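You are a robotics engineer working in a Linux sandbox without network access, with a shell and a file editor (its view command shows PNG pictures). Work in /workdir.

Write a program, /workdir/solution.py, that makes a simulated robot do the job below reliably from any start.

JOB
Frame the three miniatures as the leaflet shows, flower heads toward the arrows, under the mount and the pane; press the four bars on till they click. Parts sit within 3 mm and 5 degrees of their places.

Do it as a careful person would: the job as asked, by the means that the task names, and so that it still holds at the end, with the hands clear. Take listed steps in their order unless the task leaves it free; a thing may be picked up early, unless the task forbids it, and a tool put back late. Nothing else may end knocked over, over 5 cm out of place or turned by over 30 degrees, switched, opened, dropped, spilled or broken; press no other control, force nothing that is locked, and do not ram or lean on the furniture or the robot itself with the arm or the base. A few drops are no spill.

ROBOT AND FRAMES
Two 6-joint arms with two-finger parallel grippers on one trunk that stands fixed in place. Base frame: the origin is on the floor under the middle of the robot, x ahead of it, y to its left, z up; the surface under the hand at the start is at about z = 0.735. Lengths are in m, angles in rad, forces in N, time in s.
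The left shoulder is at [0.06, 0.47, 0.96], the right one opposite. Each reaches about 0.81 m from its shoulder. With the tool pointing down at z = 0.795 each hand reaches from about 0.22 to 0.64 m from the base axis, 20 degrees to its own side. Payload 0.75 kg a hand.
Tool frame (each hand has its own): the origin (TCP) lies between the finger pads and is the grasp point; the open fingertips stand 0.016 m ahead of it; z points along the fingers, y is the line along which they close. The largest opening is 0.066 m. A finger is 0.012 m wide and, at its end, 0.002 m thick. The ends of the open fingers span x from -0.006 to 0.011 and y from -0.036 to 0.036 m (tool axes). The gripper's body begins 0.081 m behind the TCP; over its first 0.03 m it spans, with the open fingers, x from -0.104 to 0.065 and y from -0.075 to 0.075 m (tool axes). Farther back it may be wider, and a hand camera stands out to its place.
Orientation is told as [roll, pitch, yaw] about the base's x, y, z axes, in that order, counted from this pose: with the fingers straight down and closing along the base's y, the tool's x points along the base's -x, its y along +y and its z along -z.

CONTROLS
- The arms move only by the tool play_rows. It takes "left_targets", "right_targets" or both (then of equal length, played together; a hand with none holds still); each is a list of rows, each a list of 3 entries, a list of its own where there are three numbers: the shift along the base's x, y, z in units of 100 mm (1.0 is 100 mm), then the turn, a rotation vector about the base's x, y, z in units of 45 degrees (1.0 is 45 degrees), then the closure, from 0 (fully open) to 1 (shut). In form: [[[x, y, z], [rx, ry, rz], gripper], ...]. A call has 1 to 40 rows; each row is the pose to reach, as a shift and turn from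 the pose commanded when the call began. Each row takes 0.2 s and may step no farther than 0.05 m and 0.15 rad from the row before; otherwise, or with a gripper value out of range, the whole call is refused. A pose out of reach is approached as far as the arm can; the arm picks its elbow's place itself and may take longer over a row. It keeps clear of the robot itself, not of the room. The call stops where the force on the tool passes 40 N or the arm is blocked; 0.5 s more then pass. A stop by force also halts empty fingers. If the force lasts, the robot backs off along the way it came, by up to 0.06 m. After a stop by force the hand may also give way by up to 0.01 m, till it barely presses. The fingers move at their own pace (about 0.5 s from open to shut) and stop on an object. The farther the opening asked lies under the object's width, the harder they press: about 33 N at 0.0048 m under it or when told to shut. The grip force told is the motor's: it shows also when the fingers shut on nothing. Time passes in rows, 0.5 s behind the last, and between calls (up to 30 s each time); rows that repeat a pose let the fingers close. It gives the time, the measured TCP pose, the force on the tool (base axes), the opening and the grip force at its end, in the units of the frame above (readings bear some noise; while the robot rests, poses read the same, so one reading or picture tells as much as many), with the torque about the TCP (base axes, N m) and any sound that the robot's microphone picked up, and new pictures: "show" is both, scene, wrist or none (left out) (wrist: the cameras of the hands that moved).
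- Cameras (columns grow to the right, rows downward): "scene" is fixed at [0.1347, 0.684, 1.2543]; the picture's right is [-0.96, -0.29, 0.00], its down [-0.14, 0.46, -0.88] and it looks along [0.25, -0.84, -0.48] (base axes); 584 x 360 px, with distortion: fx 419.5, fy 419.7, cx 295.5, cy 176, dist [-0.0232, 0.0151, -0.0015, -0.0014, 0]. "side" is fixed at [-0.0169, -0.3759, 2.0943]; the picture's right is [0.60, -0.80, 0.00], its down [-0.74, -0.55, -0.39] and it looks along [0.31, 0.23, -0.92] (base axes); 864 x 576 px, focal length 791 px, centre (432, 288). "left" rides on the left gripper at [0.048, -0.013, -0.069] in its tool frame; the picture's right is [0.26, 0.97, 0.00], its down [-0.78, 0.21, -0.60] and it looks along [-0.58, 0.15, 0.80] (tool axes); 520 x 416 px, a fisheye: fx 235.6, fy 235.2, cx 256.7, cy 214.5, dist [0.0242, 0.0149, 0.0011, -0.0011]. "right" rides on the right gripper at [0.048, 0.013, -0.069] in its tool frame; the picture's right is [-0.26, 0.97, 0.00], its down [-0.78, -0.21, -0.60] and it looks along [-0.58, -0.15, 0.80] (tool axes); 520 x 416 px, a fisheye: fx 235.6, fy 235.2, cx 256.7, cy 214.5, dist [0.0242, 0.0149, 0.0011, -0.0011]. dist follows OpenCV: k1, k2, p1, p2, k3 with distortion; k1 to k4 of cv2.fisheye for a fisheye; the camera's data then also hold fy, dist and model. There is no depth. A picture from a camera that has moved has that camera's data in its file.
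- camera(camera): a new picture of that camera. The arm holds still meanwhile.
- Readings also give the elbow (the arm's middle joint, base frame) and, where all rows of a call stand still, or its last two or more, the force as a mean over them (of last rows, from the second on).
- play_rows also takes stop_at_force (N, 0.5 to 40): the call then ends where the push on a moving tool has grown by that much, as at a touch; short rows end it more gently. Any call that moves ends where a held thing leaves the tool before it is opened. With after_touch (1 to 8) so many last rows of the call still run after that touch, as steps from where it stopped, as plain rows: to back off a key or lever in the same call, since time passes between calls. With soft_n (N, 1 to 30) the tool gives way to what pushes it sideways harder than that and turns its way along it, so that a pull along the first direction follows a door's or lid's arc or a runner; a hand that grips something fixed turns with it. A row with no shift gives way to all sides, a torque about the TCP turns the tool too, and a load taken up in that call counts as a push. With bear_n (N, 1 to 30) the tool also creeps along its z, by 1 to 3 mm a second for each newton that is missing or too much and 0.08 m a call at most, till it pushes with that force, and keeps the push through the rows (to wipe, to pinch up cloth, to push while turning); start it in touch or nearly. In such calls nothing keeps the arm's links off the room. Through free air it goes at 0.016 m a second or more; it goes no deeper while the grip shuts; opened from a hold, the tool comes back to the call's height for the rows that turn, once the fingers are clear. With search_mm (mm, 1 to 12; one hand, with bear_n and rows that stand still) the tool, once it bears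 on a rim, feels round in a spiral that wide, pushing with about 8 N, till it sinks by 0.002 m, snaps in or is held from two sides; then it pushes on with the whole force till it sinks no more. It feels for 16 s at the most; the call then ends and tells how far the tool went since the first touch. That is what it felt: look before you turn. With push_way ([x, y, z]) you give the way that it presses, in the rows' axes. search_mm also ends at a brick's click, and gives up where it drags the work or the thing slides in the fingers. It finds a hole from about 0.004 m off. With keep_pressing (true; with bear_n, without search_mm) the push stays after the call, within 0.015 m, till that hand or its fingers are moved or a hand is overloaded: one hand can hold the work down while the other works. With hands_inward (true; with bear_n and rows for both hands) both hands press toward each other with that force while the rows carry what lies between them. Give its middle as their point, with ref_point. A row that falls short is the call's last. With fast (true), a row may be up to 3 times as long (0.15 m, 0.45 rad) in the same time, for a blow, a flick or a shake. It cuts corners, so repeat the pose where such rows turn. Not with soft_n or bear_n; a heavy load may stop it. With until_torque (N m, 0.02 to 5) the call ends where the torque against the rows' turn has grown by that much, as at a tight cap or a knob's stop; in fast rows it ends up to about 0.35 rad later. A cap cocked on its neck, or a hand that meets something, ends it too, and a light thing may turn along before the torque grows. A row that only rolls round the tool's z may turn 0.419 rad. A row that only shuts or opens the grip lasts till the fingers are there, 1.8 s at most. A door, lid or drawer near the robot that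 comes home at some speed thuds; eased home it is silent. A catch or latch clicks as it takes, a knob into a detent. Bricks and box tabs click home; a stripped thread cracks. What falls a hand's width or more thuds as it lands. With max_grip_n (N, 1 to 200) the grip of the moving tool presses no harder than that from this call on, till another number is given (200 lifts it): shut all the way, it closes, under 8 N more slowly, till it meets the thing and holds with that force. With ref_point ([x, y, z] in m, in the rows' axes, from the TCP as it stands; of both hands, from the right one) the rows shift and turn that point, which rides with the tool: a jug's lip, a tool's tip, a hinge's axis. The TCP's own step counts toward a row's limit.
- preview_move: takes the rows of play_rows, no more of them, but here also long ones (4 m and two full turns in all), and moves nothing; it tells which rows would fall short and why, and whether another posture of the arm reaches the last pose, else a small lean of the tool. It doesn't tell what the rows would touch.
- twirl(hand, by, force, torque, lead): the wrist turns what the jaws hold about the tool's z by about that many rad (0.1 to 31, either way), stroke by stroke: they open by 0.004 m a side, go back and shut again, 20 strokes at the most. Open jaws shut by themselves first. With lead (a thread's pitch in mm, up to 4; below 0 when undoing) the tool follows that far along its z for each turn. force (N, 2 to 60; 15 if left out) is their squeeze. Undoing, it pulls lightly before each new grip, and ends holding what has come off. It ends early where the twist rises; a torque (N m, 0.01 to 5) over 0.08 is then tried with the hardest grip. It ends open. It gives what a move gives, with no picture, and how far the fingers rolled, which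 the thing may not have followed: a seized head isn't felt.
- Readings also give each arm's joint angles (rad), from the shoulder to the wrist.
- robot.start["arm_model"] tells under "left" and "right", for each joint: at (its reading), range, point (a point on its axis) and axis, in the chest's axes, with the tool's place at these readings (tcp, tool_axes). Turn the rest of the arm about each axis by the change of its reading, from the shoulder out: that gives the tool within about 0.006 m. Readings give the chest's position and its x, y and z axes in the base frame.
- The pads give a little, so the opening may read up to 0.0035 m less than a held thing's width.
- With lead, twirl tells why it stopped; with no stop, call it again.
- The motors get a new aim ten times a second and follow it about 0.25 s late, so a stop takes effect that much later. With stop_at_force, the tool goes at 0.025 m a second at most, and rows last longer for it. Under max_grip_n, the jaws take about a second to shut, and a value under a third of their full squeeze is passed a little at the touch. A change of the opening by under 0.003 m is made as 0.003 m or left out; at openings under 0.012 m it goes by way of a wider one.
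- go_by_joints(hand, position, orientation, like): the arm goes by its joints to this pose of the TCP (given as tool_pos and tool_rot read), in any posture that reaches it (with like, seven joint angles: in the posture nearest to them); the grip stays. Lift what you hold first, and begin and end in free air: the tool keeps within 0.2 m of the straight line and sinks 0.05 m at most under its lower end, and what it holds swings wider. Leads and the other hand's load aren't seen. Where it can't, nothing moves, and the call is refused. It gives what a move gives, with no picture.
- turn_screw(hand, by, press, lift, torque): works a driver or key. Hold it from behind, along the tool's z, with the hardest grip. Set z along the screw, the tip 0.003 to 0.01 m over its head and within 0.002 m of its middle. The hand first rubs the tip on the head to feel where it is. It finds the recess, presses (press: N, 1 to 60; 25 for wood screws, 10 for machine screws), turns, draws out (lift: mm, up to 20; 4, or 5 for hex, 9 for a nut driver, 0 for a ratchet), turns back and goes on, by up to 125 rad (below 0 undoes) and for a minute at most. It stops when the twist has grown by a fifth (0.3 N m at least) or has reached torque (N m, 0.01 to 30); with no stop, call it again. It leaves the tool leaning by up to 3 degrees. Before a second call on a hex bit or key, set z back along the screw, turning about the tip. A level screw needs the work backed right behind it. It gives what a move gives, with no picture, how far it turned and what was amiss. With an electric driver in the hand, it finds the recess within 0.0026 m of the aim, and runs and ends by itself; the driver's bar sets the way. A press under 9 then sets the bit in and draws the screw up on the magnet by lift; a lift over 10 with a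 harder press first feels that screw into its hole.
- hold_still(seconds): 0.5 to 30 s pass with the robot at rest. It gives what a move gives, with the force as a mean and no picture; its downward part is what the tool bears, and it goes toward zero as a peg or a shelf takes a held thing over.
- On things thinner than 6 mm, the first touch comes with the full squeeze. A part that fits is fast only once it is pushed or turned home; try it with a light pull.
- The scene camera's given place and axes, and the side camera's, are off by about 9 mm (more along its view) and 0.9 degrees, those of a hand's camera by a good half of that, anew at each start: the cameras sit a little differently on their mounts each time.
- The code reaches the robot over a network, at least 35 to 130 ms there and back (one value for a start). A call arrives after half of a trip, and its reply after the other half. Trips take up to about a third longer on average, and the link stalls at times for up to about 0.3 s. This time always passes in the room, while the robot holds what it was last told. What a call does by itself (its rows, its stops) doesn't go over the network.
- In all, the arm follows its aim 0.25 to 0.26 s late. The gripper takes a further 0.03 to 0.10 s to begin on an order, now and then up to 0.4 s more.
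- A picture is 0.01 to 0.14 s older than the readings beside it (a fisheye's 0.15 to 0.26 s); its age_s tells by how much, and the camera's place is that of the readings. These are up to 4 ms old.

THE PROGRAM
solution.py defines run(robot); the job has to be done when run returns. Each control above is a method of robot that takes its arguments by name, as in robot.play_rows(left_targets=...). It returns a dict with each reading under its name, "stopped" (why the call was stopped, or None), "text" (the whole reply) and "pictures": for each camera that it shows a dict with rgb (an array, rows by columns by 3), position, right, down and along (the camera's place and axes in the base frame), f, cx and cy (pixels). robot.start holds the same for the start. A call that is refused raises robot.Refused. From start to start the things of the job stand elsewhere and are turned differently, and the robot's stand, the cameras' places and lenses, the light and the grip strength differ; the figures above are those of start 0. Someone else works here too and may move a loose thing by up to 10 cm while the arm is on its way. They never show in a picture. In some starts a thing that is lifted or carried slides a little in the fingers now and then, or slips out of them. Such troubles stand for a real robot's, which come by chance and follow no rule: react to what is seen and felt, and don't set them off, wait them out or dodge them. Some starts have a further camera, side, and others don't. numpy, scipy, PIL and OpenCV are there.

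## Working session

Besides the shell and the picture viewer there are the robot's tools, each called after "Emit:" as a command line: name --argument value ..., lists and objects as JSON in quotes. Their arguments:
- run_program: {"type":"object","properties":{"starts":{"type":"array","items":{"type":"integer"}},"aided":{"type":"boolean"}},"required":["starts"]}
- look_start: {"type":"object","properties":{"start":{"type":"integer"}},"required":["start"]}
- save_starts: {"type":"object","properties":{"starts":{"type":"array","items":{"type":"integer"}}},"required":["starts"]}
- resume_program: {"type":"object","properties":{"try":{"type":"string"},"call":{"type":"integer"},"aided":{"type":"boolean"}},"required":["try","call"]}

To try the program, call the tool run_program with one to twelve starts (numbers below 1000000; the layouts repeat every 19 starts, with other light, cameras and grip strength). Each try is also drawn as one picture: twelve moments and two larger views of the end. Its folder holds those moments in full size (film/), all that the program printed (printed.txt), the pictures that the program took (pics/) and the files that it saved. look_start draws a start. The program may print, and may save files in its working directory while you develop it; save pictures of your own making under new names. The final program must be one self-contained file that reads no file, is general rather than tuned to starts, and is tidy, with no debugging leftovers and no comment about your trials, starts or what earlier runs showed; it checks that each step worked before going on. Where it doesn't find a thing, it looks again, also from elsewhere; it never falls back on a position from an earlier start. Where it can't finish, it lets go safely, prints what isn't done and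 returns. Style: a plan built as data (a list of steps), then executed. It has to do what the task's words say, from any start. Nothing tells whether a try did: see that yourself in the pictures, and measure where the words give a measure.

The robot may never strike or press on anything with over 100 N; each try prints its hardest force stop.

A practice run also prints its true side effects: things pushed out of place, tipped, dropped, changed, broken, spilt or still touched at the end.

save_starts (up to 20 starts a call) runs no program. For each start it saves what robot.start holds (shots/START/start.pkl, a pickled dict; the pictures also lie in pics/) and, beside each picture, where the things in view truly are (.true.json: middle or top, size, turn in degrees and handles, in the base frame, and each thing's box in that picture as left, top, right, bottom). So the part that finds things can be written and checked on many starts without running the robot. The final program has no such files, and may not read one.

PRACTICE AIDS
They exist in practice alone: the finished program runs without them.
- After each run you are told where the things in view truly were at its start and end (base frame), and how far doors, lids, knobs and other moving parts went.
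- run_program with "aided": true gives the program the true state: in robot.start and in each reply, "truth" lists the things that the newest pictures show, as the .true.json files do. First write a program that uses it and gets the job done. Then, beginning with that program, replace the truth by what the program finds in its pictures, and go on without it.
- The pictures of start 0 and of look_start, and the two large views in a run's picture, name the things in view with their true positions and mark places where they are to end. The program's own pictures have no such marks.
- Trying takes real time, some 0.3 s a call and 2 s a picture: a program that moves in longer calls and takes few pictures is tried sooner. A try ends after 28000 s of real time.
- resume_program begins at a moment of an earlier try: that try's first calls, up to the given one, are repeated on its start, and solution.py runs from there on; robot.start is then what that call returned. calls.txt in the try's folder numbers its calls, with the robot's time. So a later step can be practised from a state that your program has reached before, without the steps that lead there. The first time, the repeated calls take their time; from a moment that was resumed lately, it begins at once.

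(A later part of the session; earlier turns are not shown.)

```bash
cd /workdir; ls; ls src w w/old runs; wc -l src/*.py w/old/*.py
```

```text
pics
runs
shots
solution.py
src
start0
w
runs:
002_start5
003_start5
004_start1
004_start15
004_start8
005_start7
006_start7
007_start1
008_start1
009_start1
010_start1
011_start20
011_start21
011_start22
011_start24
011_start26
011_start29
011_start30
011_start34
011_start35
011_start38

src:
a_geom.py
b_shapes.py
c_track.py
d_arm.py
e_scene.py
f_things.py
g_move.py

w:
a.png
a0.png
an1.py
an2.py
b.png
ba.py
ba1.py
base0.py
cam.py
d0.py
dbg.py
dev.py
eyes.pkl
f1.py
f2.py
f3.py
f4.py
f5.py
f6.py
f7.py
f8.py
fing.pkl
g1.py
g2.py
k1.py
k10.py
k11.py
k2.py
k3.py
k4.py
k5.py
k6.py
k7.py
k8.py
k9.py
kin.pkl
kin.py
mk.sh
mont.py
old
plot.py
s1.py
s2.py
s3.py
scenes.png
side0.png
side1.png
side2.png
side3.png
t1.py
t2.py
truth.txt
x1.py
x2.py
x3.py
x4.py
x5.py
x6.py
x7.py
zoom.py

w/old:
a_geom.py
b_shapes.py
c_track.py
d_arm.py
e_scene.py
f_move.py
g_plan.py
g_plan_v1.py
h_job.py
h_job_v1.py
    95 src/a_geom.py
   227 src/b_shapes.py
   268 src/c_track.py
   134 src/d_arm.py
   182 src/e_scene.py
   120 src/f_things.py
    32 src/g_move.py
    94 w/old/a_geom.py
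   200 w/old/b_shapes.py
   198 w/old/c_track.py
   134 w/old/d_arm.py
   136 w/old/e_scene.py
    32 w/old/f_move.py
    86 w/old/g_plan.py
    86 w/old/g_plan_v1.py
   151 w/old/h_job.py
   151 w/old/h_job_v1.py
  2326 total
```

```bash
cd /workdir; cat src/a_geom.py src/b_shapes.py
```

```text
import copy
import itertools
from dataclasses import dataclass, replace

import cv2
import numpy as np
from scipy.linalg import block_diag
from scipy.ndimage import gaussian_filter1d
from scipy.spatial import ConvexHull
from scipy.spatial.transform import Rotation

MM = 1e-3
DEG = np.pi / 180
X_AXIS, Y_AXIS, Z_AXIS = np.eye(3)
inv = np.linalg.inv
norm = np.linalg.norm


# ---------------------------------------------------------------- rigid motions

def turn(vector):
    return cv2.Rodrigues(np.asarray(vector, float))[0]


def turn_of(matrix):
    return Rotation.from_matrix(matrix[:3, :3]).as_rotvec()


def pose(place=(0, 0, 0), axes=None):
    matrix = np.eye(4)
    matrix[:3, 3] = place
    if axes is not None:
        matrix[:3, :3] = axes
    return matrix


def flat(x, y, z, yaw=0.0):
    return pose((x, y, z), turn(Z_AXIS * yaw))


def yaw_of(matrix):
    return np.arctan2(matrix[1, 0], matrix[0, 0])


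def wrapped(angle):
    return (angle + np.pi) % (2 * np.pi) - np.pi


def motion(six):
    """The pose made of a shift and a rotation vector."""
    return pose(six[:3], turn(six[3:]))


def six_of(matrix):
    return np.r_[matrix[:3, 3], turn_of(matrix)]


def carry(matrix, points):
    return np.asarray(points) @ matrix[:3, :3].T + matrix[:3, 3]


def unit(vectors):
    vectors = np.asarray(vectors, float)
    return vectors / np.maximum(norm(vectors, axis=-1, keepdims=True), 1e-12)


def squared_up(axes):
    left, _, right = np.linalg.svd(axes)
    return left @ right


def adjoint(matrix):
    axes = matrix[:3, :3]
    return np.block([[axes, np.cross(matrix[:3, 3], axes.T).T], [np.zeros((3, 3)), axes]])


def spread(shift_mm, turn_deg, about=None):
    """Covariance of a small motion, given along the axes of the pose `about`."""
    sigma = np.r_[np.ones(3) * shift_mm * MM, np.ones(3) * turn_deg * DEG]
    change = np.eye(6) if about is None else adjoint(about)
    return change @ np.diag(sigma ** 2) @ change.T


def raised(matrix, height):
    return pose(Z_AXIS * height) @ matrix


def gap(start, end):
    """The shift and the rotation vector, both in base axes, from one pose to another."""
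    return np.r_[end[:3, 3] - start[:3, 3], turn_of(end[:3, :3] @ start[:3, :3].T)]


def moved(start, step):
    return pose(start[:3, 3] + step[:3], turn(step[3:]) @ start[:3, :3])

# ---------------------------------------------------------------- shapes of the things

BRIGHT = unit([1, 1, 1])
DARK = -BRIGHT
WOODEN = unit([1, 0.2, -1])
GREENER = unit([-1, 0.6, 0.15])
TINTED = unit([-1, 0.7, 0.3])
GOLDEN = unit([1, 0.8, -0.6])
UNSEEN = np.zeros(3)
PANE_TINT = np.array([-0.18, -0.1, -0.08], np.float32)
FLOWER_HUES = {"pink": unit([0.4, -0.45, 0.05]), "purple": unit([-0.1, -0.2, 0.3]), "yellow": unit([0.6, 0.3, -0.9])}
STEM_HUE = unit([-0.5, 0.8, -0.3])


class Shape:
    """Edge samples and solid boxes of a rigid thing. Built in mm, kept in m.

    Each sample lies on the rim of a face. It has the colour step onto that face for the case that
    the rim is an outline, and for the case that the wall below the rim is in sight. `firm` is the
    size of a clear step, in the logarithm of the colours.
    """

    def __init__(self, firm=0.3, glassy=False, plain=False):
        self.samples, self.boxes = [], []
        self.firm, self.glassy, self.plain = firm, glassy, plain

    def edge(self, start, end, outward, outline, crease=None, drop=0.0, step=3.0, face=Z_AXIS):
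        start, end = np.array(start, float), np.array(end, float)
        length = norm(end - start)
        trim = min(1.5, length / 4)
        count = max(1, round((length - 2 * trim) / step))
        crease = outline if crease is None else crease
        along = (end - start) / length
        for at in trim + (np.arange(count) + 0.5) * (length - 2 * trim) / count:
            self.samples.append(np.r_[(start + at * along) * MM, along, outward, face, outline, crease,
                                      drop * MM, length / count * MM])

    def rim(self, u0, u1, v0, v1, z, outline, crease=None, drop=0.0, step=3.0, hole=False, sides="uUvV"):
        """The chosen sides of a level rectangle, or of a rectangular hole."""
        lines = {"u": ((u0, v0), (u0, v1), -X_AXIS), "U": ((u1, v0), (u1, v1), X_AXIS),
                 "v": ((u0, v0), (u1, v0), -Y_AXIS), "V": ((u0, v1), (u1, v1), Y_AXIS)}
        for side in sides:
            start, end, outward = lines[side]
            self.edge((*start, z), (*end, z), -outward if hole else outward, outline, crease, drop, step)

    def box(self, u0, u1, v0, v1, z0, z1):
        self.boxes.append(np.array([[u0, v0, z0], [u1, v1, z1]]) * MM)

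    def done(self):
        table = np.array(self.samples).reshape(-1, 20)
        self.points, self.along, self.outward, self.face, self.outline, self.crease = (
            table[:, k:k + 3] for k in range(0, 18, 3))
        self.drop, self.spacing = table[:, 18], table[:, 19]
        self.boxes = np.array(self.boxes).reshape(-1, 2, 3)
        self.size = np.abs(self.points).max(0, initial=0)
        self.corners = self.size * np.array(list(itertools.product((-1, 1), (-1, 1), (0,))))
        extents = np.vstack([self.points, *self.boxes])
        self.hull = np.array(list(itertools.product(*zip(extents.min(0), extents.max(0)))))
        return self

    def likeness(self, rise, contrast):
        """How well colour steps agree with those of edges: about 1 where they do."""
        if self.glassy:
            off = rise - PANE_TINT
            return 1.4 * np.exp(-(off * off) @ np.full(3, 1 / 0.13 ** 2, np.float32)) * contrast.any(-1)
        contrast = (contrast / self.firm).astype(np.float32)
        return np.tanh(rise @ contrast if contrast.ndim == 1 else (rise * contrast).sum(1))

    def distance(self, points):
        """How far each point lies outside the boxes."""
        beyond = np.maximum(self.boxes[:, 0] - points[:, None], points[:, None] - self.boxes[:, 1])
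        return (norm(np.maximum(beyond, 0), axis=2) + np.minimum(beyond.max(2), 0)).min(1, initial=1.0)

    def hides(self, eye, points, grow):
        """Which points lie behind the boxes (grown by a margin), seen from the eye."""
        way = points - eye
        way = np.where(np.abs(way) < 1e-9, 1e-9, way)[:, None]
        low, high = (self.boxes[:, 0] - grow - eye) / way, (self.boxes[:, 1] + grow - eye) / way
        enter, leave = np.minimum(low, high).max(2), np.maximum(low, high).min(2)
        return ((enter < leave) & (enter < 1) & (leave > 0)).any(1)


def frame_shape(length=112.35, width=47.15, wall=25.0, floor=13.8, spacer=19.4, rebate_u=96.0, rebate_v=31.0,
                pitch=60.0, notch=13.2, pocket=21.9, label=19.9, label_z=14.0, arrow=12.35, base=1.7, tip=16.05):
    """The frame: u runs to the right, v toward the arrows' tips, z up from the table."""
    shape = Shape(firm=0.8)
    shape.box(-length, length, -width, width, 0, floor)
    middles = (-pitch, 0, pitch)
    cuts = [-length] + [middle + side * notch for middle in middles for side in (-1, 1)] + [length]
    for side, outer, inner in ((-1, "v", "V"), (1, "V", "v")):
        v0, v1 = sorted((side * rebate_v, side * width))
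        for u0, u1 in zip(cuts[::2], cuts[1::2]):
            shape.box(u0, u1, v0, v1, floor, wall)
            shape.rim(u0, u1, v0, v1, wall, DARK, BRIGHT, wall, sides=outer)
            shape.rim(max(u0, -rebate_u), min(u1, rebate_u), v0, v1, wall, DARK, BRIGHT, wall - spacer, sides=inner)
            shape.rim(u0, u1, v0, v1, wall, UNSEEN, BRIGHT, wall - floor,
                      sides="u" * (u0 > -length) + "U" * (u1 < length))
        v0, v1 = sorted((side * pocket, side * rebate_v))
        for middle in middles:
            shape.rim(middle - notch, middle + notch, -width, width, floor, DARK, BRIGHT, floor, sides=outer)
            for way, free in ((-1, "U"), (1, "u")):
                u0, u1 = sorted((middle + way * notch, middle + way * pocket))
                shape.box(u0, u1, v0, v1, floor, spacer)
                shape.rim(u0, u1, v0, v1, spacer, BRIGHT, BRIGHT, spacer - floor, sides=free)
                shape.rim(u0, u1, v0, v1, spacer, UNSEEN, BRIGHT, spacer - floor, sides=inner)
    for side, outer, inner in ((-1, "u", "U"), (1, "U", "u")):
        u0, u1 = sorted((side * rebate_u, side * length))
        shape.box(u0, u1, -rebate_v, rebate_v, floor, wall)
        shape.rim(u0, u1, -width, width, wall, DARK, BRIGHT, wall, sides=outer)
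        shape.rim(u0, u1, -rebate_v, rebate_v, wall, DARK, BRIGHT, wall - spacer, sides=inner)
    cuts = [-rebate_u] + [middle + side * pocket for middle in middles for side in (-1, 1)] + [rebate_u]
    for u0, u1 in zip(cuts[::2], cuts[1::2]):
        shape.box(u0, u1, -rebate_v, rebate_v, floor, spacer)
        shape.rim(u0, u1, -pocket, pocket, spacer, UNSEEN, BRIGHT, spacer - floor,
                  sides="u" * (u0 > -rebate_u) + "U" * (u1 < rebate_u))
    for middle in middles:
        shape.rim(middle - label, middle + label, -label, label, label_z, BRIGHT)
        corners = np.array([(middle - arrow, base, label_z), (middle + arrow, base, label_z), (middle, tip, label_z)])
        for start, end in zip(corners, np.roll(corners, -1, 0)):
            shape.edge(start, end, unit(np.cross(end - start, Z_AXIS)), DARK, step=2)
    for u, v in itertools.product((-1, 1), repeat=2):
        for pin_u, pin_v in ((85 * u, 37 * v), (102 * u, 15 * v)):
            shape.box(pin_u - 3, pin_u + 3, pin_v - 3, pin_v + 3, wall, wall + 6)
    return shape.done()


def table_shape():
    shape = Shape(plain=True)
    shape.box(0, 1000, -1000, 1000, -20, 0)
    return shape.done()


def board_shape(u=140.0, v=125.0, top=6.0, stands=False):
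    """A board, bare or with the stands for the miniatures (toward -v) and the rails for the sheets."""
    shape = Shape(firm=0.25, plain=True)
    shape.box(-u, u, -v, v, 0, top)
    shape.rim(-u, u, -v, v, top, WOODEN, WOODEN, top, step=6)
    if stands:
        for middle in (-80, 0, 80):
            shape.box(middle - 12, middle + 12, -98, -72, top, 11)
        for rail_u, rail_v in itertools.product((-60, 60), (0, 90)):
            shape.box(rail_u - 3, rail_u + 3, rail_v - 25, rail_v + 25, top, 14)
    return shape.done()


SHEET_STANDS = [flat(u * MM, v * MM, z * MM) for v, z, shifts in (
    (-85, 11, range(-40, 61, 20)), (0, 14, (-40, 0, 40)), (90, 14, (-40, 0, 40))) for u in shifts]
DRAWN_WINDOWS = np.array([(u, 67.5, 0) for u in (125.5, 151.5, 177.5)]) * MM


def leaflet_shape(u=210.0, v=305.0):
    """The leaflet's sheet with its drawing from above: u runs to the right and v up from the middle of its foot."""
    shape = Shape()
    shape.box(-u, u, 0, v, -6, 0)
    shape.rim(-u, u, 2, v / 2, 0, BRIGHT, step=6, sides="uUv")
    shape.rim(106, 197, 48.5, 86.5, 0, DARK)
    return shape.done()


def miniature_shape(half=21.0, top=6.0):
    shape = Shape()
    shape.box(-half, half, -half, half, 0, top)
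    shape.rim(-half, half, -half, half, top, BRIGHT, BRIGHT, step=1.5)
    return shape.done()


def mount_shape(u=95.0, v=30.0, top=2.0, window=19.0, pitch=60.0):
    shape = Shape()
    shape.rim(-u, u, -v, v, top, GREENER, BRIGHT, top)
    for middle in (-pitch, 0, pitch):
        shape.rim(middle - window, middle + window, -window, window, top, GREENER, BRIGHT, top, hole=True, step=2)
    cuts = [-u] + [middle + side * window for middle in (-pitch, 0, pitch) for side in (-1, 1)]
    for u0, u1 in zip(cuts[::2], cuts[1::2] + [u]):
        shape.box(u0, u1, -window, window, 0, top)
    shape.box(-u, u, -v, -window, 0, top)
    shape.box(-u, u, window, v, 0, top)
    return shape.done()


def pane_shape(u=95.0, v=30.0, top=2.0):
    shape = Shape(glassy=True)
    shape.box(-u, u, -v, v, 0, top)
    shape.rim(-u, u, -v, v, top, TINTED, UNSEEN, step=2)
    shape.rim(-u, u, -v, v, 0, UNSEEN, TINTED, step=2)
    return shape.done()


def bar_shape(u, v=10.2, body=12.6, top=13.2, gold=6.4):
    shape = Shape(firm=0.55)
    shape.box(-u, u, -v, v, 0, body)
    for sides, step in (("vV", 3 if u > 50 else 2), ("uU", 1.5)):
        shape.rim(-u, u, -gold, gold, top, GOLDEN, sides=sides, step=step)
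        shape.rim(-u, u, -v, v, 0, UNSEEN, DARK, sides=sides, step=step)
    shape.rim(-u, u, -v, v, body, DARK, BRIGHT, body, sides="vV", step=3 if u > 50 else 2)
    return shape.done()


FINGERTIPS = np.array([3.8, 0.0, 16.0]) * MM
FINGER_SOLIDS = [np.array(corners) * MM for corners in (
    [(8.9, 0.2, 16), (-1.3, 0, 16), (18.4, 25.7, -36), (18.4, 5.2, -36), (-37.6, 10, -84), (-37.6, 28, -84)],
    [(x, y, z) for x, z in ((26.7, -45.2), (21.3, -39.9), (14, -39.9), (26.7, -52.7), (-37.6, -84)) for y in (8.2, 28)],
    [(x, y, z) for x, z in ((18, -49), (26, -81), (-37, -81)) for y in (12, 28)])]
PALM_SOLID = np.array(list(itertools.product((-60, 40), (-75, 75), (-78.3, -120)))) * MM


def fingers_shape(opening):
    """The outlines of both fingers as the hand's camera sees them, in the tool's frame."""
    shape = Shape()
    facing = unit([0.5, 0, -0.8])
    for side in (-1, 1):
        near, far, back, belly = (np.array([x, side * (opening / MM / 2 + y), z]) for x, y, z in (
            (8.9, 0.2, 16), (-1.3, 0, 16), (14.9, 16.3, -16.8), (-19.8, 5.1, -35)))
        shape.edge(near, back, unit([0.3, side, 0.4]), DARK, step=1.7, face=facing)
        shape.edge(far, belly, unit([-0.3, -side, 0]), DARK, step=1.7, face=facing)
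        shape.edge(near, far, -side * Y_AXIS, DARK, step=1.5, face=facing)
    return shape.done()


def gripper_points(opening):
    """Points on the fingers, then points on the camera, the gripper's body and the wrist (tool's frame)."""
    fingers = [(x, side * (opening / MM / 2 + y), 16 - up)
               for up in (0, 3, 6, 9, 12, 16, 22, 30, 40, 52) for side in (-1, 1)
               for x in np.linspace(-1.3 - 0.36 * up, 8.9 + 0.18 * up, 3) for y in (0.1 * up, 2 + 0.46 * up)]
    body = [*itertools.product((30, 68), (-33, 0, 33), (-55, -81)),
            *itertools.product((-104, -50, 0, 65), (-75, -25, 25, 75), (-81,)),
            *itertools.product((-104, 65), (-75, 75), (-130,)), *itertools.product((-50, 50), (-50, 50), (-230,))]
    return np.array(fingers) * MM, np.array(body) * MM
```

```bash
cd /workdir; cat src/c_track.py src/d_arm.py
```

```text
# ---------------------------------------------------------------- fitting shapes to a hand camera's picture

@dataclass
class Fit:
    """A shape's pose in the camera, what the picture tells about it, and how much of it was found."""
    pose: np.ndarray
    information: np.ndarray
    found: int
    share: float
    error: float

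    @property
    def merit(self):
        return self.found * self.share * (1.5 - self.error)


def camera_pose(picture):
    return pose(picture["position"], squared_up(np.array([picture["right"], picture["down"], picture["along"]]).T))


class Lens:
    """A hand's fisheye camera: its projection and its place in the tool's frame."""

    def __init__(self, picture, tool):
        self.focal = np.array([picture["f"], picture.get("fy", picture["f"])])
        self.centre = np.array([picture["cx"], picture["cy"]])
        self.bend = np.r_[np.asarray(picture["dist"])[3::-1], 1.0]
        self.nominal = self.mount = inv(tool) @ camera_pose(picture)
        height, width = picture["rgb"].shape[:2]
        grid = np.stack(np.meshgrid(np.arange(width), np.arange(height)), -1)
        radius = norm(grid - self.centre, axis=2)
        lit = cv2.blur(picture["rgb"].max(2), (5, 5)) > 20
        self.circle = radius < np.percentile(radius[lit], 99.9) - 5
        self.circle[:2] = self.circle[-2:] = self.circle[:, :2] = self.circle[:, -2:] = False
        self.all_rays = self.rays(grid).astype(np.float32)
        self.masks = {}

    def project(self, points):
        off_axis = np.hypot(points[..., 0], points[..., 1])
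        angle = np.arctan2(off_axis, points[..., 2])
        scale = angle * np.polyval(self.bend, angle ** 2) / np.maximum(off_axis, 1e-12)
        return points[..., :2] * scale[..., None] * self.focal + self.centre

    def rays(self, pixels):
        bent = (np.asarray(pixels, float) - self.centre) / self.focal
        angle = length = norm(bent, axis=-1, keepdims=True)
        for _ in range(6):
            angle = length / np.polyval(self.bend, angle ** 2)
        return np.concatenate([unit(bent) * np.sin(angle), np.cos(angle)], -1)

    def calibrate(self, rgb, opening):
        """Finds where the camera truly sits from the fingers' outlines. Tells whether they were found."""
        tool = inv(self.nominal)
        fit = View(self, rgb).fit(fingers_shape(opening), tool, spread([4, 4, 9], 0.4, self.nominal), least=6)
        if fit.share > 0.7:
            self.mount, self.masks = inv(fit.pose), {}
        return fit.share > 0.7

    def covered(self, corners, margin):
        """The pixels behind the convex hull of some points, given in the camera's frame."""
        planes = ConvexHull(np.vstack([np.zeros(3), unit(corners)])).equations
        planes = planes[np.abs(planes[:, 3]) < 1e-9, :3].astype(np.float32)
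        inside = np.full(self.circle.shape, len(planes) > 0)
        for plane in planes:
            inside &= self.all_rays @ plane < margin / self.focal[0]
        return inside

    def beside_fingers(self, opening):
        key = round(opening / (0.4 * MM))
        if key not in self.masks:
            solids = [(solid + Y_AXIS * key * 0.2 * MM) * [1, side, 1] for solid in FINGER_SOLIDS for side in (-1, 1)]
            hidden = [self.covered(carry(inv(self.mount), solid), 3) for solid in solids + [PALM_SOLID]]
            self.masks[key] = self.circle & ~np.any(hidden, 0)
        return self.masks[key]


class View:
    """One picture of a hand camera. With an opening given, the fingers are masked."""

    def __init__(self, lens, rgb, opening=None):
        self.lens, self.project = lens, lens.project
        self.rgb = rgb.astype(np.float32)
        self.clear = lens.circle if opening is None else lens.beside_fingers(opening)
        self.logs = np.log(cv2.GaussianBlur(self.rgb, (0, 0), 0.8) + 10)
        self.slopes = None

    def shows(self, pixels):
        height, width = self.clear.shape
        at = np.rint(pixels).astype(int)
        return self.clear[at[..., 1].clip(0, height - 1), at[..., 0].clip(0, width - 1)]

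    def colours(self, pixels):
        pixels = pixels.astype(np.float32)
        return cv2.remap(self.rgb, pixels, None, cv2.INTER_CUBIC, borderMode=cv2.BORDER_REPLICATE)

    def logs_at(self, pixels):
        return cv2.remap(self.logs, pixels.astype(np.float32), None, cv2.INTER_LINEAR, borderMode=cv2.BORDER_REPLICATE)

    def rates(self, at, points):
        """Pixels of the points of a thing at the pose `at`, and their rates with its small motions."""
        seen = carry(at, points)
        pixels = self.project(seen)
        by_shift = np.stack([self.project(seen + 1e-5 * axis) - pixels for axis in at[:3, :3].T], -1) / 1e-5
        return pixels, np.concatenate([by_shift, np.cross(points[:, None], by_shift)], -1)

    def edges(self, shape, at, hiders):
        """The samples in sight: indices, pixels, normals onto their faces, colour steps and weights."""
        eye = inv(at)[:3, 3]
        to_eye = eye - shape.points
        walled = (to_eye * shape.outward).sum(1) > 0
        contrast = np.where(walled[:, None], shape.crease, shape.outline)
        pixels, rates = self.rates(at, shape.points)
        tangent, outward, down = ((rates[..., :3] @ way[..., None])[..., 0]
                                  for way in (shape.along, shape.outward, -shape.face))
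        normal = unit(tangent[:, ::-1] * [1, -1])
        normal *= -np.sign((normal * outward).sum(1, keepdims=True))
        wall = np.abs((down * normal).sum(1)) * shape.drop
        keep = contrast.any(1) & self.shows(pixels) & ((unit(to_eye) * shape.face).sum(1) > 0.1)
        keep &= ~(walled & (wall > 0.4) & (wall < 2.0))
        index = np.flatnonzero(keep)
        index = index[~shape.hides(eye, shape.points[index] + 0.1 * MM * unit(to_eye[index]), -0.02 * MM)]
        for other, other_at in hiders:
            into = inv(other_at) @ at
            spots, margin = shape.points[index], 0.8 * MM
            if shape.glassy:
                spots, margin = spots + 5 * (spots - eye), 3 * MM
            if not (shape.glassy and other.plain):
                index = index[~other.hides(carry(into, eye), carry(into, spots), margin)]
        weight = np.minimum(1, norm(tangent[index], axis=1) * shape.spacing[index] / 4)
        return index, pixels[index], normal[index], contrast[index], weight

    def steps(self, pixels, normal, contrast, reach, least):
        """Offsets and strengths of the three best colour steps across each sample."""
        across = np.arange(-reach - 2, reach + 2.01, 0.5)
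        line = pixels[:, None] + normal[:, None] * across[:, None]
        beside = 1.2 * (normal[:, ::-1] * [1, -1])[:, None]
        colour = sum(self.colours(line + side * beside) for side in (-1, 0, 1)) / 3
        colour = colour ** 2 / (2 * colour.mean(1, keepdims=True) + 10)
        rise = 2 * gaussian_filter1d((colour * contrast[:, None]).sum(2), 1.2, axis=1, order=1, mode="nearest")
        before, here, after = rise[:, 3:-5], rise[:, 4:-4], rise[:, 5:-3]
        peak = (here > before) & (here >= after) & (here > least) & self.shows(line[:, 4:-4])
        offset = across[4:-4] + 0.25 * (before - after) / np.minimum(before - 2 * here + after, -1e-6)
        best = np.argsort(-(here * peak), 1)[:, :3]
        return np.take_along_axis(offset, best, 1), np.take_along_axis(here * peak, best, 1)

    def refine(self, shape, at, expected, doubt, hiders=(), reaches=(5, 3, 2), least=3.0):
        """Moves the shape onto the edges near it, weighed against where it was expected."""
        prior = inv(doubt)
        for reach in reaches:
            index, pixels, normal, contrast, weight = self.edges(shape, at, hiders)
            if len(index) < 8:
                return Fit(at, np.zeros((6, 6)), 0, 0.0, 9.0)
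            offsets, strength = self.steps(pixels, normal, contrast, reach, least)
            trust = np.minimum(strength / (4 * least), 1) * np.sqrt(strength / (strength[:, :1] + 1e-6))
            for scale in reach * np.array([0.6, 0.4, 0.3, 0.25]):
                now, rates = self.rates(at, shape.points[index])
                rows = (normal[:, None] @ rates)[:, 0]
                misses = offsets - ((now - pixels) * normal).sum(1, keepdims=True)
                votes = trust / (1 + (misses / scale) ** 2) ** 2
                miss = np.take_along_axis(misses, votes.argmax(1)[:, None], 1)[:, 0]
                pull = rows.T * (weight * votes.max(1)) / (0.6 + scale / 2) ** 2
                information = pull @ rows
                step = np.linalg.solve(information + prior, pull @ miss - prior @ six_of(inv(expected) @ at))
                at = at @ motion(step)
        good = (np.abs(miss) < 1) & (votes.max(1) > 0.02)
        error = float(np.sqrt(np.mean(miss[good] ** 2))) if good.any() else 9.0
        return Fit(at, information, int(weight[good].sum()), float(weight[good].sum() / weight.sum()), error)

    def guesses(self, shape, at, doubt, hiders, least, count=5):
        """The poses within the doubt that match the picture's coarse edges best."""
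        index, pixels, normal, contrast, _ = self.edges(shape, at, hiders)
        if len(index) < 8:
            return []
        some = np.unique(np.linspace(0, len(index) - 1, 160).astype(int))
        pixels, normal, contrast = pixels[some], normal[some], contrast[some]
        rates = self.rates(at, shape.points[index[some]])[1]
        root = np.linalg.cholesky(doubt)
        _, sizes, ways = np.linalg.svd((rates @ root).reshape(-1, 6), full_matrices=False)
        sizes /= np.sqrt(len(some))
        if sizes[0] < 1.5:
            return []
        if self.slopes is None:
            soft = cv2.GaussianBlur(self.rgb, (0, 0), 1.5)
            self.slopes = np.concatenate(np.gradient(soft, axis=(1, 0)), 2) * self.clear[..., None]
        trials = int(np.clip(3 * np.prod(np.maximum(1, 1.5 * sizes)), 200, 12000))
        draws = 1.25 * np.random.default_rng(0).standard_normal((trials, 6)) * (sizes > 1.2)
        moves = draws @ ways @ root.T
        spots = np.rint(pixels + np.einsum("nij,mj->mni", rates, moves)).astype(int)
        height, width = self.clear.shape
        wanted = (normal[:, :, None] * contrast[:, None]).reshape(-1, 6).astype(np.float32)
        slopes = self.slopes[spots[..., 1].clip(0, height - 1), spots[..., 0].clip(0, width - 1)]
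        score = np.tanh(np.einsum("mnk,nk->mn", slopes, wanted) / (2.5 * least)).mean(1) - 0.004 * (draws ** 2).sum(1)
        chosen = []
        for k in np.argsort(-score)[:60]:
            if all(norm((draws[k] - draws[j]) * sizes) > 4 for j in chosen):
                chosen.append(k)
        return [at @ motion(moves[k]) for k in chosen[:count]]

    def fit(self, shape, expected, doubt, hiders=(), least=3.0, start=None):
        """The best fit of a shape that is expected at a pose in the camera, with a covariance."""
        if start is None:
            starts = [expected] + self.guesses(shape, expected, doubt, hiders, least)
            fits = [self.refine(shape, at, expected, doubt, hiders, least=least) for at in starts]
            start = max(fits, key=lambda fit: fit.merit).pose
        return self.refine(shape, start, expected, doubt, hiders, (2, 2), least)

    def likenesses(self, shape, at, hiders):
        """The samples in sight, and how well the picture agrees with each."""
        index, pixels, normal, contrast, _ = self.edges(shape, at, hiders)
        if not len(index):
            return index, np.zeros(0)
        inner, outer = self.logs_at(np.stack([pixels + 2.5 * normal, pixels - 2.5 * normal]))
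        return index, shape.likeness(inner - outer, contrast)

    def sides(self, shape, at, hiders):
        """How well the picture agrees with the edges that face -u, +u, -v and +v, and with all of them."""
        index, likeness = self.likenesses(shape, at, hiders)
        groups = [likeness[shape.outward[index] @ way > 0.9] for way in (-X_AXIS, X_AXIS, -Y_AXIS, Y_AXIS)]
        return np.array([np.median(group) if len(group) > 3 else 0.0 for group in groups + [likeness]])

    def ends(self, shape, at, axis):
        """For both ends of a shape along an axis: 1 if its edges stop there, -1 if they go on, 0 if out of sight."""
        verdicts = []
        for way in (-axis, axis):
            index, likeness = self.likenesses(shape, at @ pose(22 * MM * way), ())
            past = (shape.points[index] @ way + 18 * MM > shape.size @ axis) & (np.abs(shape.along[index] @ way) > 0.5)
            verdicts.append(0 if past.sum() < 3 else 1 if np.median(likeness[past]) < 0.45 else -1)
        return verdicts

    def ink(self, at, half):
        """Points on a white square, and the hues printed there."""
        side = np.linspace(-half, half, 21)
        points = np.stack(np.meshgrid(side, side, [0.0]), -1)[:, :, 0]
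        logs = self.logs_at(self.project(carry(at, points))).reshape(-1, 3)
        ink = logs - logs[logs.sum(1) >= np.percentile(logs.sum(1), 70)].mean(0)
        return points.reshape(-1, 3), ink - ink.mean(1, keepdims=True)

    def scan(self, shape, camera, rest, yaws, low, high, count=6):
        """The poses that match best, of a shape that lies in some place and turn on a part of the table."""
        step = np.clip(shape.size[:2].max() / 10, 2.5 * MM, 4 * MM)
        cells = np.ceil((high - low) / step / 8).astype(int)
        coarse, fine = (np.stack(np.meshgrid(*(start + (np.arange(n * split) + 0.5) * step * 8 / split
                                               for start, n in zip(low, cells)), [0.0]), -1)[:, :, 0]
                        for split in (1, 8))
        logs = np.where(self.clear[..., None], self.logs, np.nan)
        into, to_eye = inv(camera), (camera[:3, 3] - fine).astype(np.float32)

        def chart(point):
            pixels = cv2.resize(self.project(carry(into, coarse + point)).astype(np.float32), tuple(cells * 8))
            return cv2.remap(logs, pixels, None, cv2.INTER_NEAREST, borderMode=cv2.BORDER_REPLICATE)

        some = np.unique(np.linspace(0, len(shape.points) - 1, 40).astype(int))
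        scores = np.zeros((len(yaws), *fine.shape[:2]), np.float32)
        for score, yaw in zip(scores, yaws):
            at = flat(0, 0, 0, yaw) @ rest
            for k, point, outward in zip(some, carry(at, shape.points[some]), shape.outward[some] @ at[:3, :3].T):
                rise = chart(point - 0.8 * step * outward) - chart(point + 0.8 * step * outward)
                likeness = shape.likeness(rise, shape.outline[k])
                if (shape.crease[k] != shape.outline[k]).any():
                    walled = to_eye @ outward.astype(np.float32) > point @ outward
                    likeness = np.where(walled, shape.likeness(rise, shape.crease[k]), likeness)
                score += cv2.patchNaNs(likeness.astype(np.float32), 0)
        best, poses = scores.max(0), []
        for _ in range(count):
            cell = np.unravel_index(best.argmax(), best.shape)
            poses.append(flat(*fine[cell], yaws[scores[:, cell[0], cell[1]].argmax()]) @ rest)
            best[norm(fine - fine[cell], axis=2) < 5 * step] = -np.inf
        return poses
# ---------------------------------------------------------------- the arms

FULL_OPENING = 66 * MM
POINTING_DOWN = np.diag([-1.0, 1.0, -1.0])
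JOINTS = [0, 1, 3, 4, 5, 6]


def leaning_down(yaw, lean=0.0):
    """The tool's axes with the fingers down, turned about the vertical and leant about the closing line."""
    return turn(Z_AXIS * yaw) @ turn(Y_AXIS * lean) @ POINTING_DOWN


def heading(tool):
    return np.arctan2(-tool[0, 1], tool[1, 1])


class Chain:
    """An arm's kinematics, as its readings have them."""

    def __init__(self, start, side):
        model, chest = start["arm_model"][side], np.array(start["chest position"])
        self.home = np.array(model["at"])[JOINTS]
        self.pivots = np.array(model["point"])[JOINTS] + chest
        self.axes = unit(np.array(model["axis"])[JOINTS])
        self.ranges = np.array(model["range"])[JOINTS]
        self.tool = pose(model["tcp"] + chest, squared_up(np.array(model["tool_axes"]).T))
        self.shoulder, self.hand_length = self.pivots[1], norm(self.pivots[4] - self.tool[:3, 3])

    def wrist(self, tool):
        return tool[:3, 3] - self.hand_length * tool[:3, 2]

    def posture(self, tool):
        """Rough joint angles for a tool that points about down."""
        x, y, _ = self.wrist(tool) - self.shoulder
        bearing, way = np.arctan2(y, x), np.sign(self.axes[0, 2])
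        return np.array([way * bearing, 0.75, 1.45, 0, 0.95, way * wrapped(bearing - heading(tool))])

    def room(self, angles):
        """How far the joints stand from their nearest stop."""
        return np.minimum(angles - self.ranges[:, 0], self.ranges[:, 1] - angles).min()

    def forward(self, angles):
        """The tool's pose, and the rates of its place and turn (base axes) with the joints."""
        link, pivots, axes = np.eye(4), [], []
        for pivot, axis, angle in zip(self.pivots, self.axes, angles - self.home):
            pivots.append(carry(link, pivot))
            axes.append(link[:3, :3] @ axis)
            swing = turn(axis * angle)
            link = link @ pose(pivot - swing @ pivot, swing)
        tool = link @ self.tool
        return tool, np.vstack([np.cross(axes, tool[:3, 3] - pivots).T, np.transpose(axes)])

    def inverse(self, goal, angles):
        for _ in range(25):
            tool, rates = self.forward(angles)
            step = np.linalg.solve(rates.T @ rates + 1e-6 * np.eye(6), rates.T @ gap(tool, goal))
            angles = angles + step / max(1, np.abs(step).max() / 0.4)
            if np.abs(step).max() < 1e-4:
                break
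        return angles


class Arm:
    """Moves one arm in terms of its joints' readings, making up for their sag and friction.

    A joint trails its command by an amount that depends on the way it slides. A small Kalman filter
    learns the unknown offset of the commanded pose, each joint's sag and each joint's friction.
    """

    def __init__(self, robot, side):
        self.robot, self.side = robot, side
        self.chain = Chain(robot.start, side)
        self.take(robot.start)
        self.aim, self.closure = self.read, 0.0
        self.trail = np.r_[0, 0, 8, 0, 0, 0, 0, -19, -6, 0, 0, 0, 2.8, 18, 7, 2.8, 3.5, 3.5] * 1e-3
        self.trail_doubt = np.diag((np.r_[2, 2, 3, 15, 15, 3, 1, 5, 4, 2, 3, 1, 1, 3, 2, 1, 1.5, 1] * 1e-3) ** 2)

    def take(self, reply):
        axes = Rotation.from_euler("xyz", reply[f"{self.side}_tool_rot"]).as_matrix() @ POINTING_DOWN
        self.read = pose(reply[f"{self.side}_tool_pos"], axes)
        self.angles = self.chain.inverse(self.read, np.array(reply[f"{self.side}_joint angles"])[JOINTS])
        self.opening = reply[f"{self.side}_grip_width"]
        self.reply = reply

    def trailing(self, angles, ways):
        """The map from the learnt values to how far the joints trail while they slide these ways."""
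        tool, rates = self.chain.forward(angles)
        offset = np.block([[np.eye(3), np.zeros((3, 3))], [np.zeros((3, 3)), tool[:3, :3]]])
        return np.hstack([-np.linalg.solve(rates, offset), np.eye(6), np.diag(ways)])

    def aim_for(self, angles, ways):
        return self.chain.forward(angles + self.trailing(angles, ways) @ self.trail)[0]

    def play(self, aims, **options):
        """Commands the poses one after another, with rows between them where they lie far apart."""
        rows, last = [], self.aim
        for aim in aims:
            step = gap(last, aim)
            count = int(max(norm(step[:3]) / 0.045, norm(step[3:]) / 0.14)) + 1
            rows += [moved(last, step * k / count) for k in range(1, count + 1)]
            last = aim
        for first in range(0, len(rows), 40):
            batch = rows[first:first + 40]
            steps = [gap(self.aim, row) for row in batch]
            targets = [[list(step[:3] * 10), list(step[3:] / (45 * DEG)), self.closure] for step in steps]
            self.take(self.robot.play_rows(**{f"{self.side}_targets": targets}, **options))
            self.aim = batch[-1]
            if self.reply["stopped"]:
                self.aim = self.aim_for(self.angles, np.zeros(6))
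                self.trail_doubt[:6, :6] += spread(8, 1)
                return False
        return True

    def learn(self, before, ways):
        swing = np.abs(self.angles - before)
        self.trail_doubt[6:12, 6:12] += np.diag(0.001 ** 2 + (swing.max() * np.r_[2, 10, 10, 3, 5, 2] * 1e-3) ** 2)
        self.trail_doubt[12:, 12:] += np.diag((0.02 + 0.2 * swing.max()) ** 2 * self.trail[12:] ** 2)
        rows = self.trailing(self.angles, ways)
        surprise = self.chain.inverse(self.aim, self.angles) - self.angles - rows @ self.trail
        noise = np.where(np.abs(ways) > 0.9, 0.001 + 0.1 * np.minimum(swing, 0.02), 2 * self.trail[12:] + 0.003)
        gain = self.trail_doubt @ rows.T @ inv(rows @ self.trail_doubt @ rows.T + np.diag(noise ** 2))
        self.trail = self.trail + gain @ surprise
        self.trail_doubt = self.trail_doubt - gain @ rows @ self.trail_doubt

    def follow(self, path, free=True, hold=1, **options):
        """Runs through joint angles, a row each. In free air it learns from where it comes to rest."""
        before, aims = self.angles, []
        for last, angles in zip([before] + path[:-1], path):
            ways = np.clip((angles - last) / 2e-4, -1, 1)
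            aims.append(self.aim_for(angles, ways))
        arrived = self.play(aims + aims[-1:] * hold, **options)
        if arrived and free:
            self.learn(before, ways)
        return arrived
```

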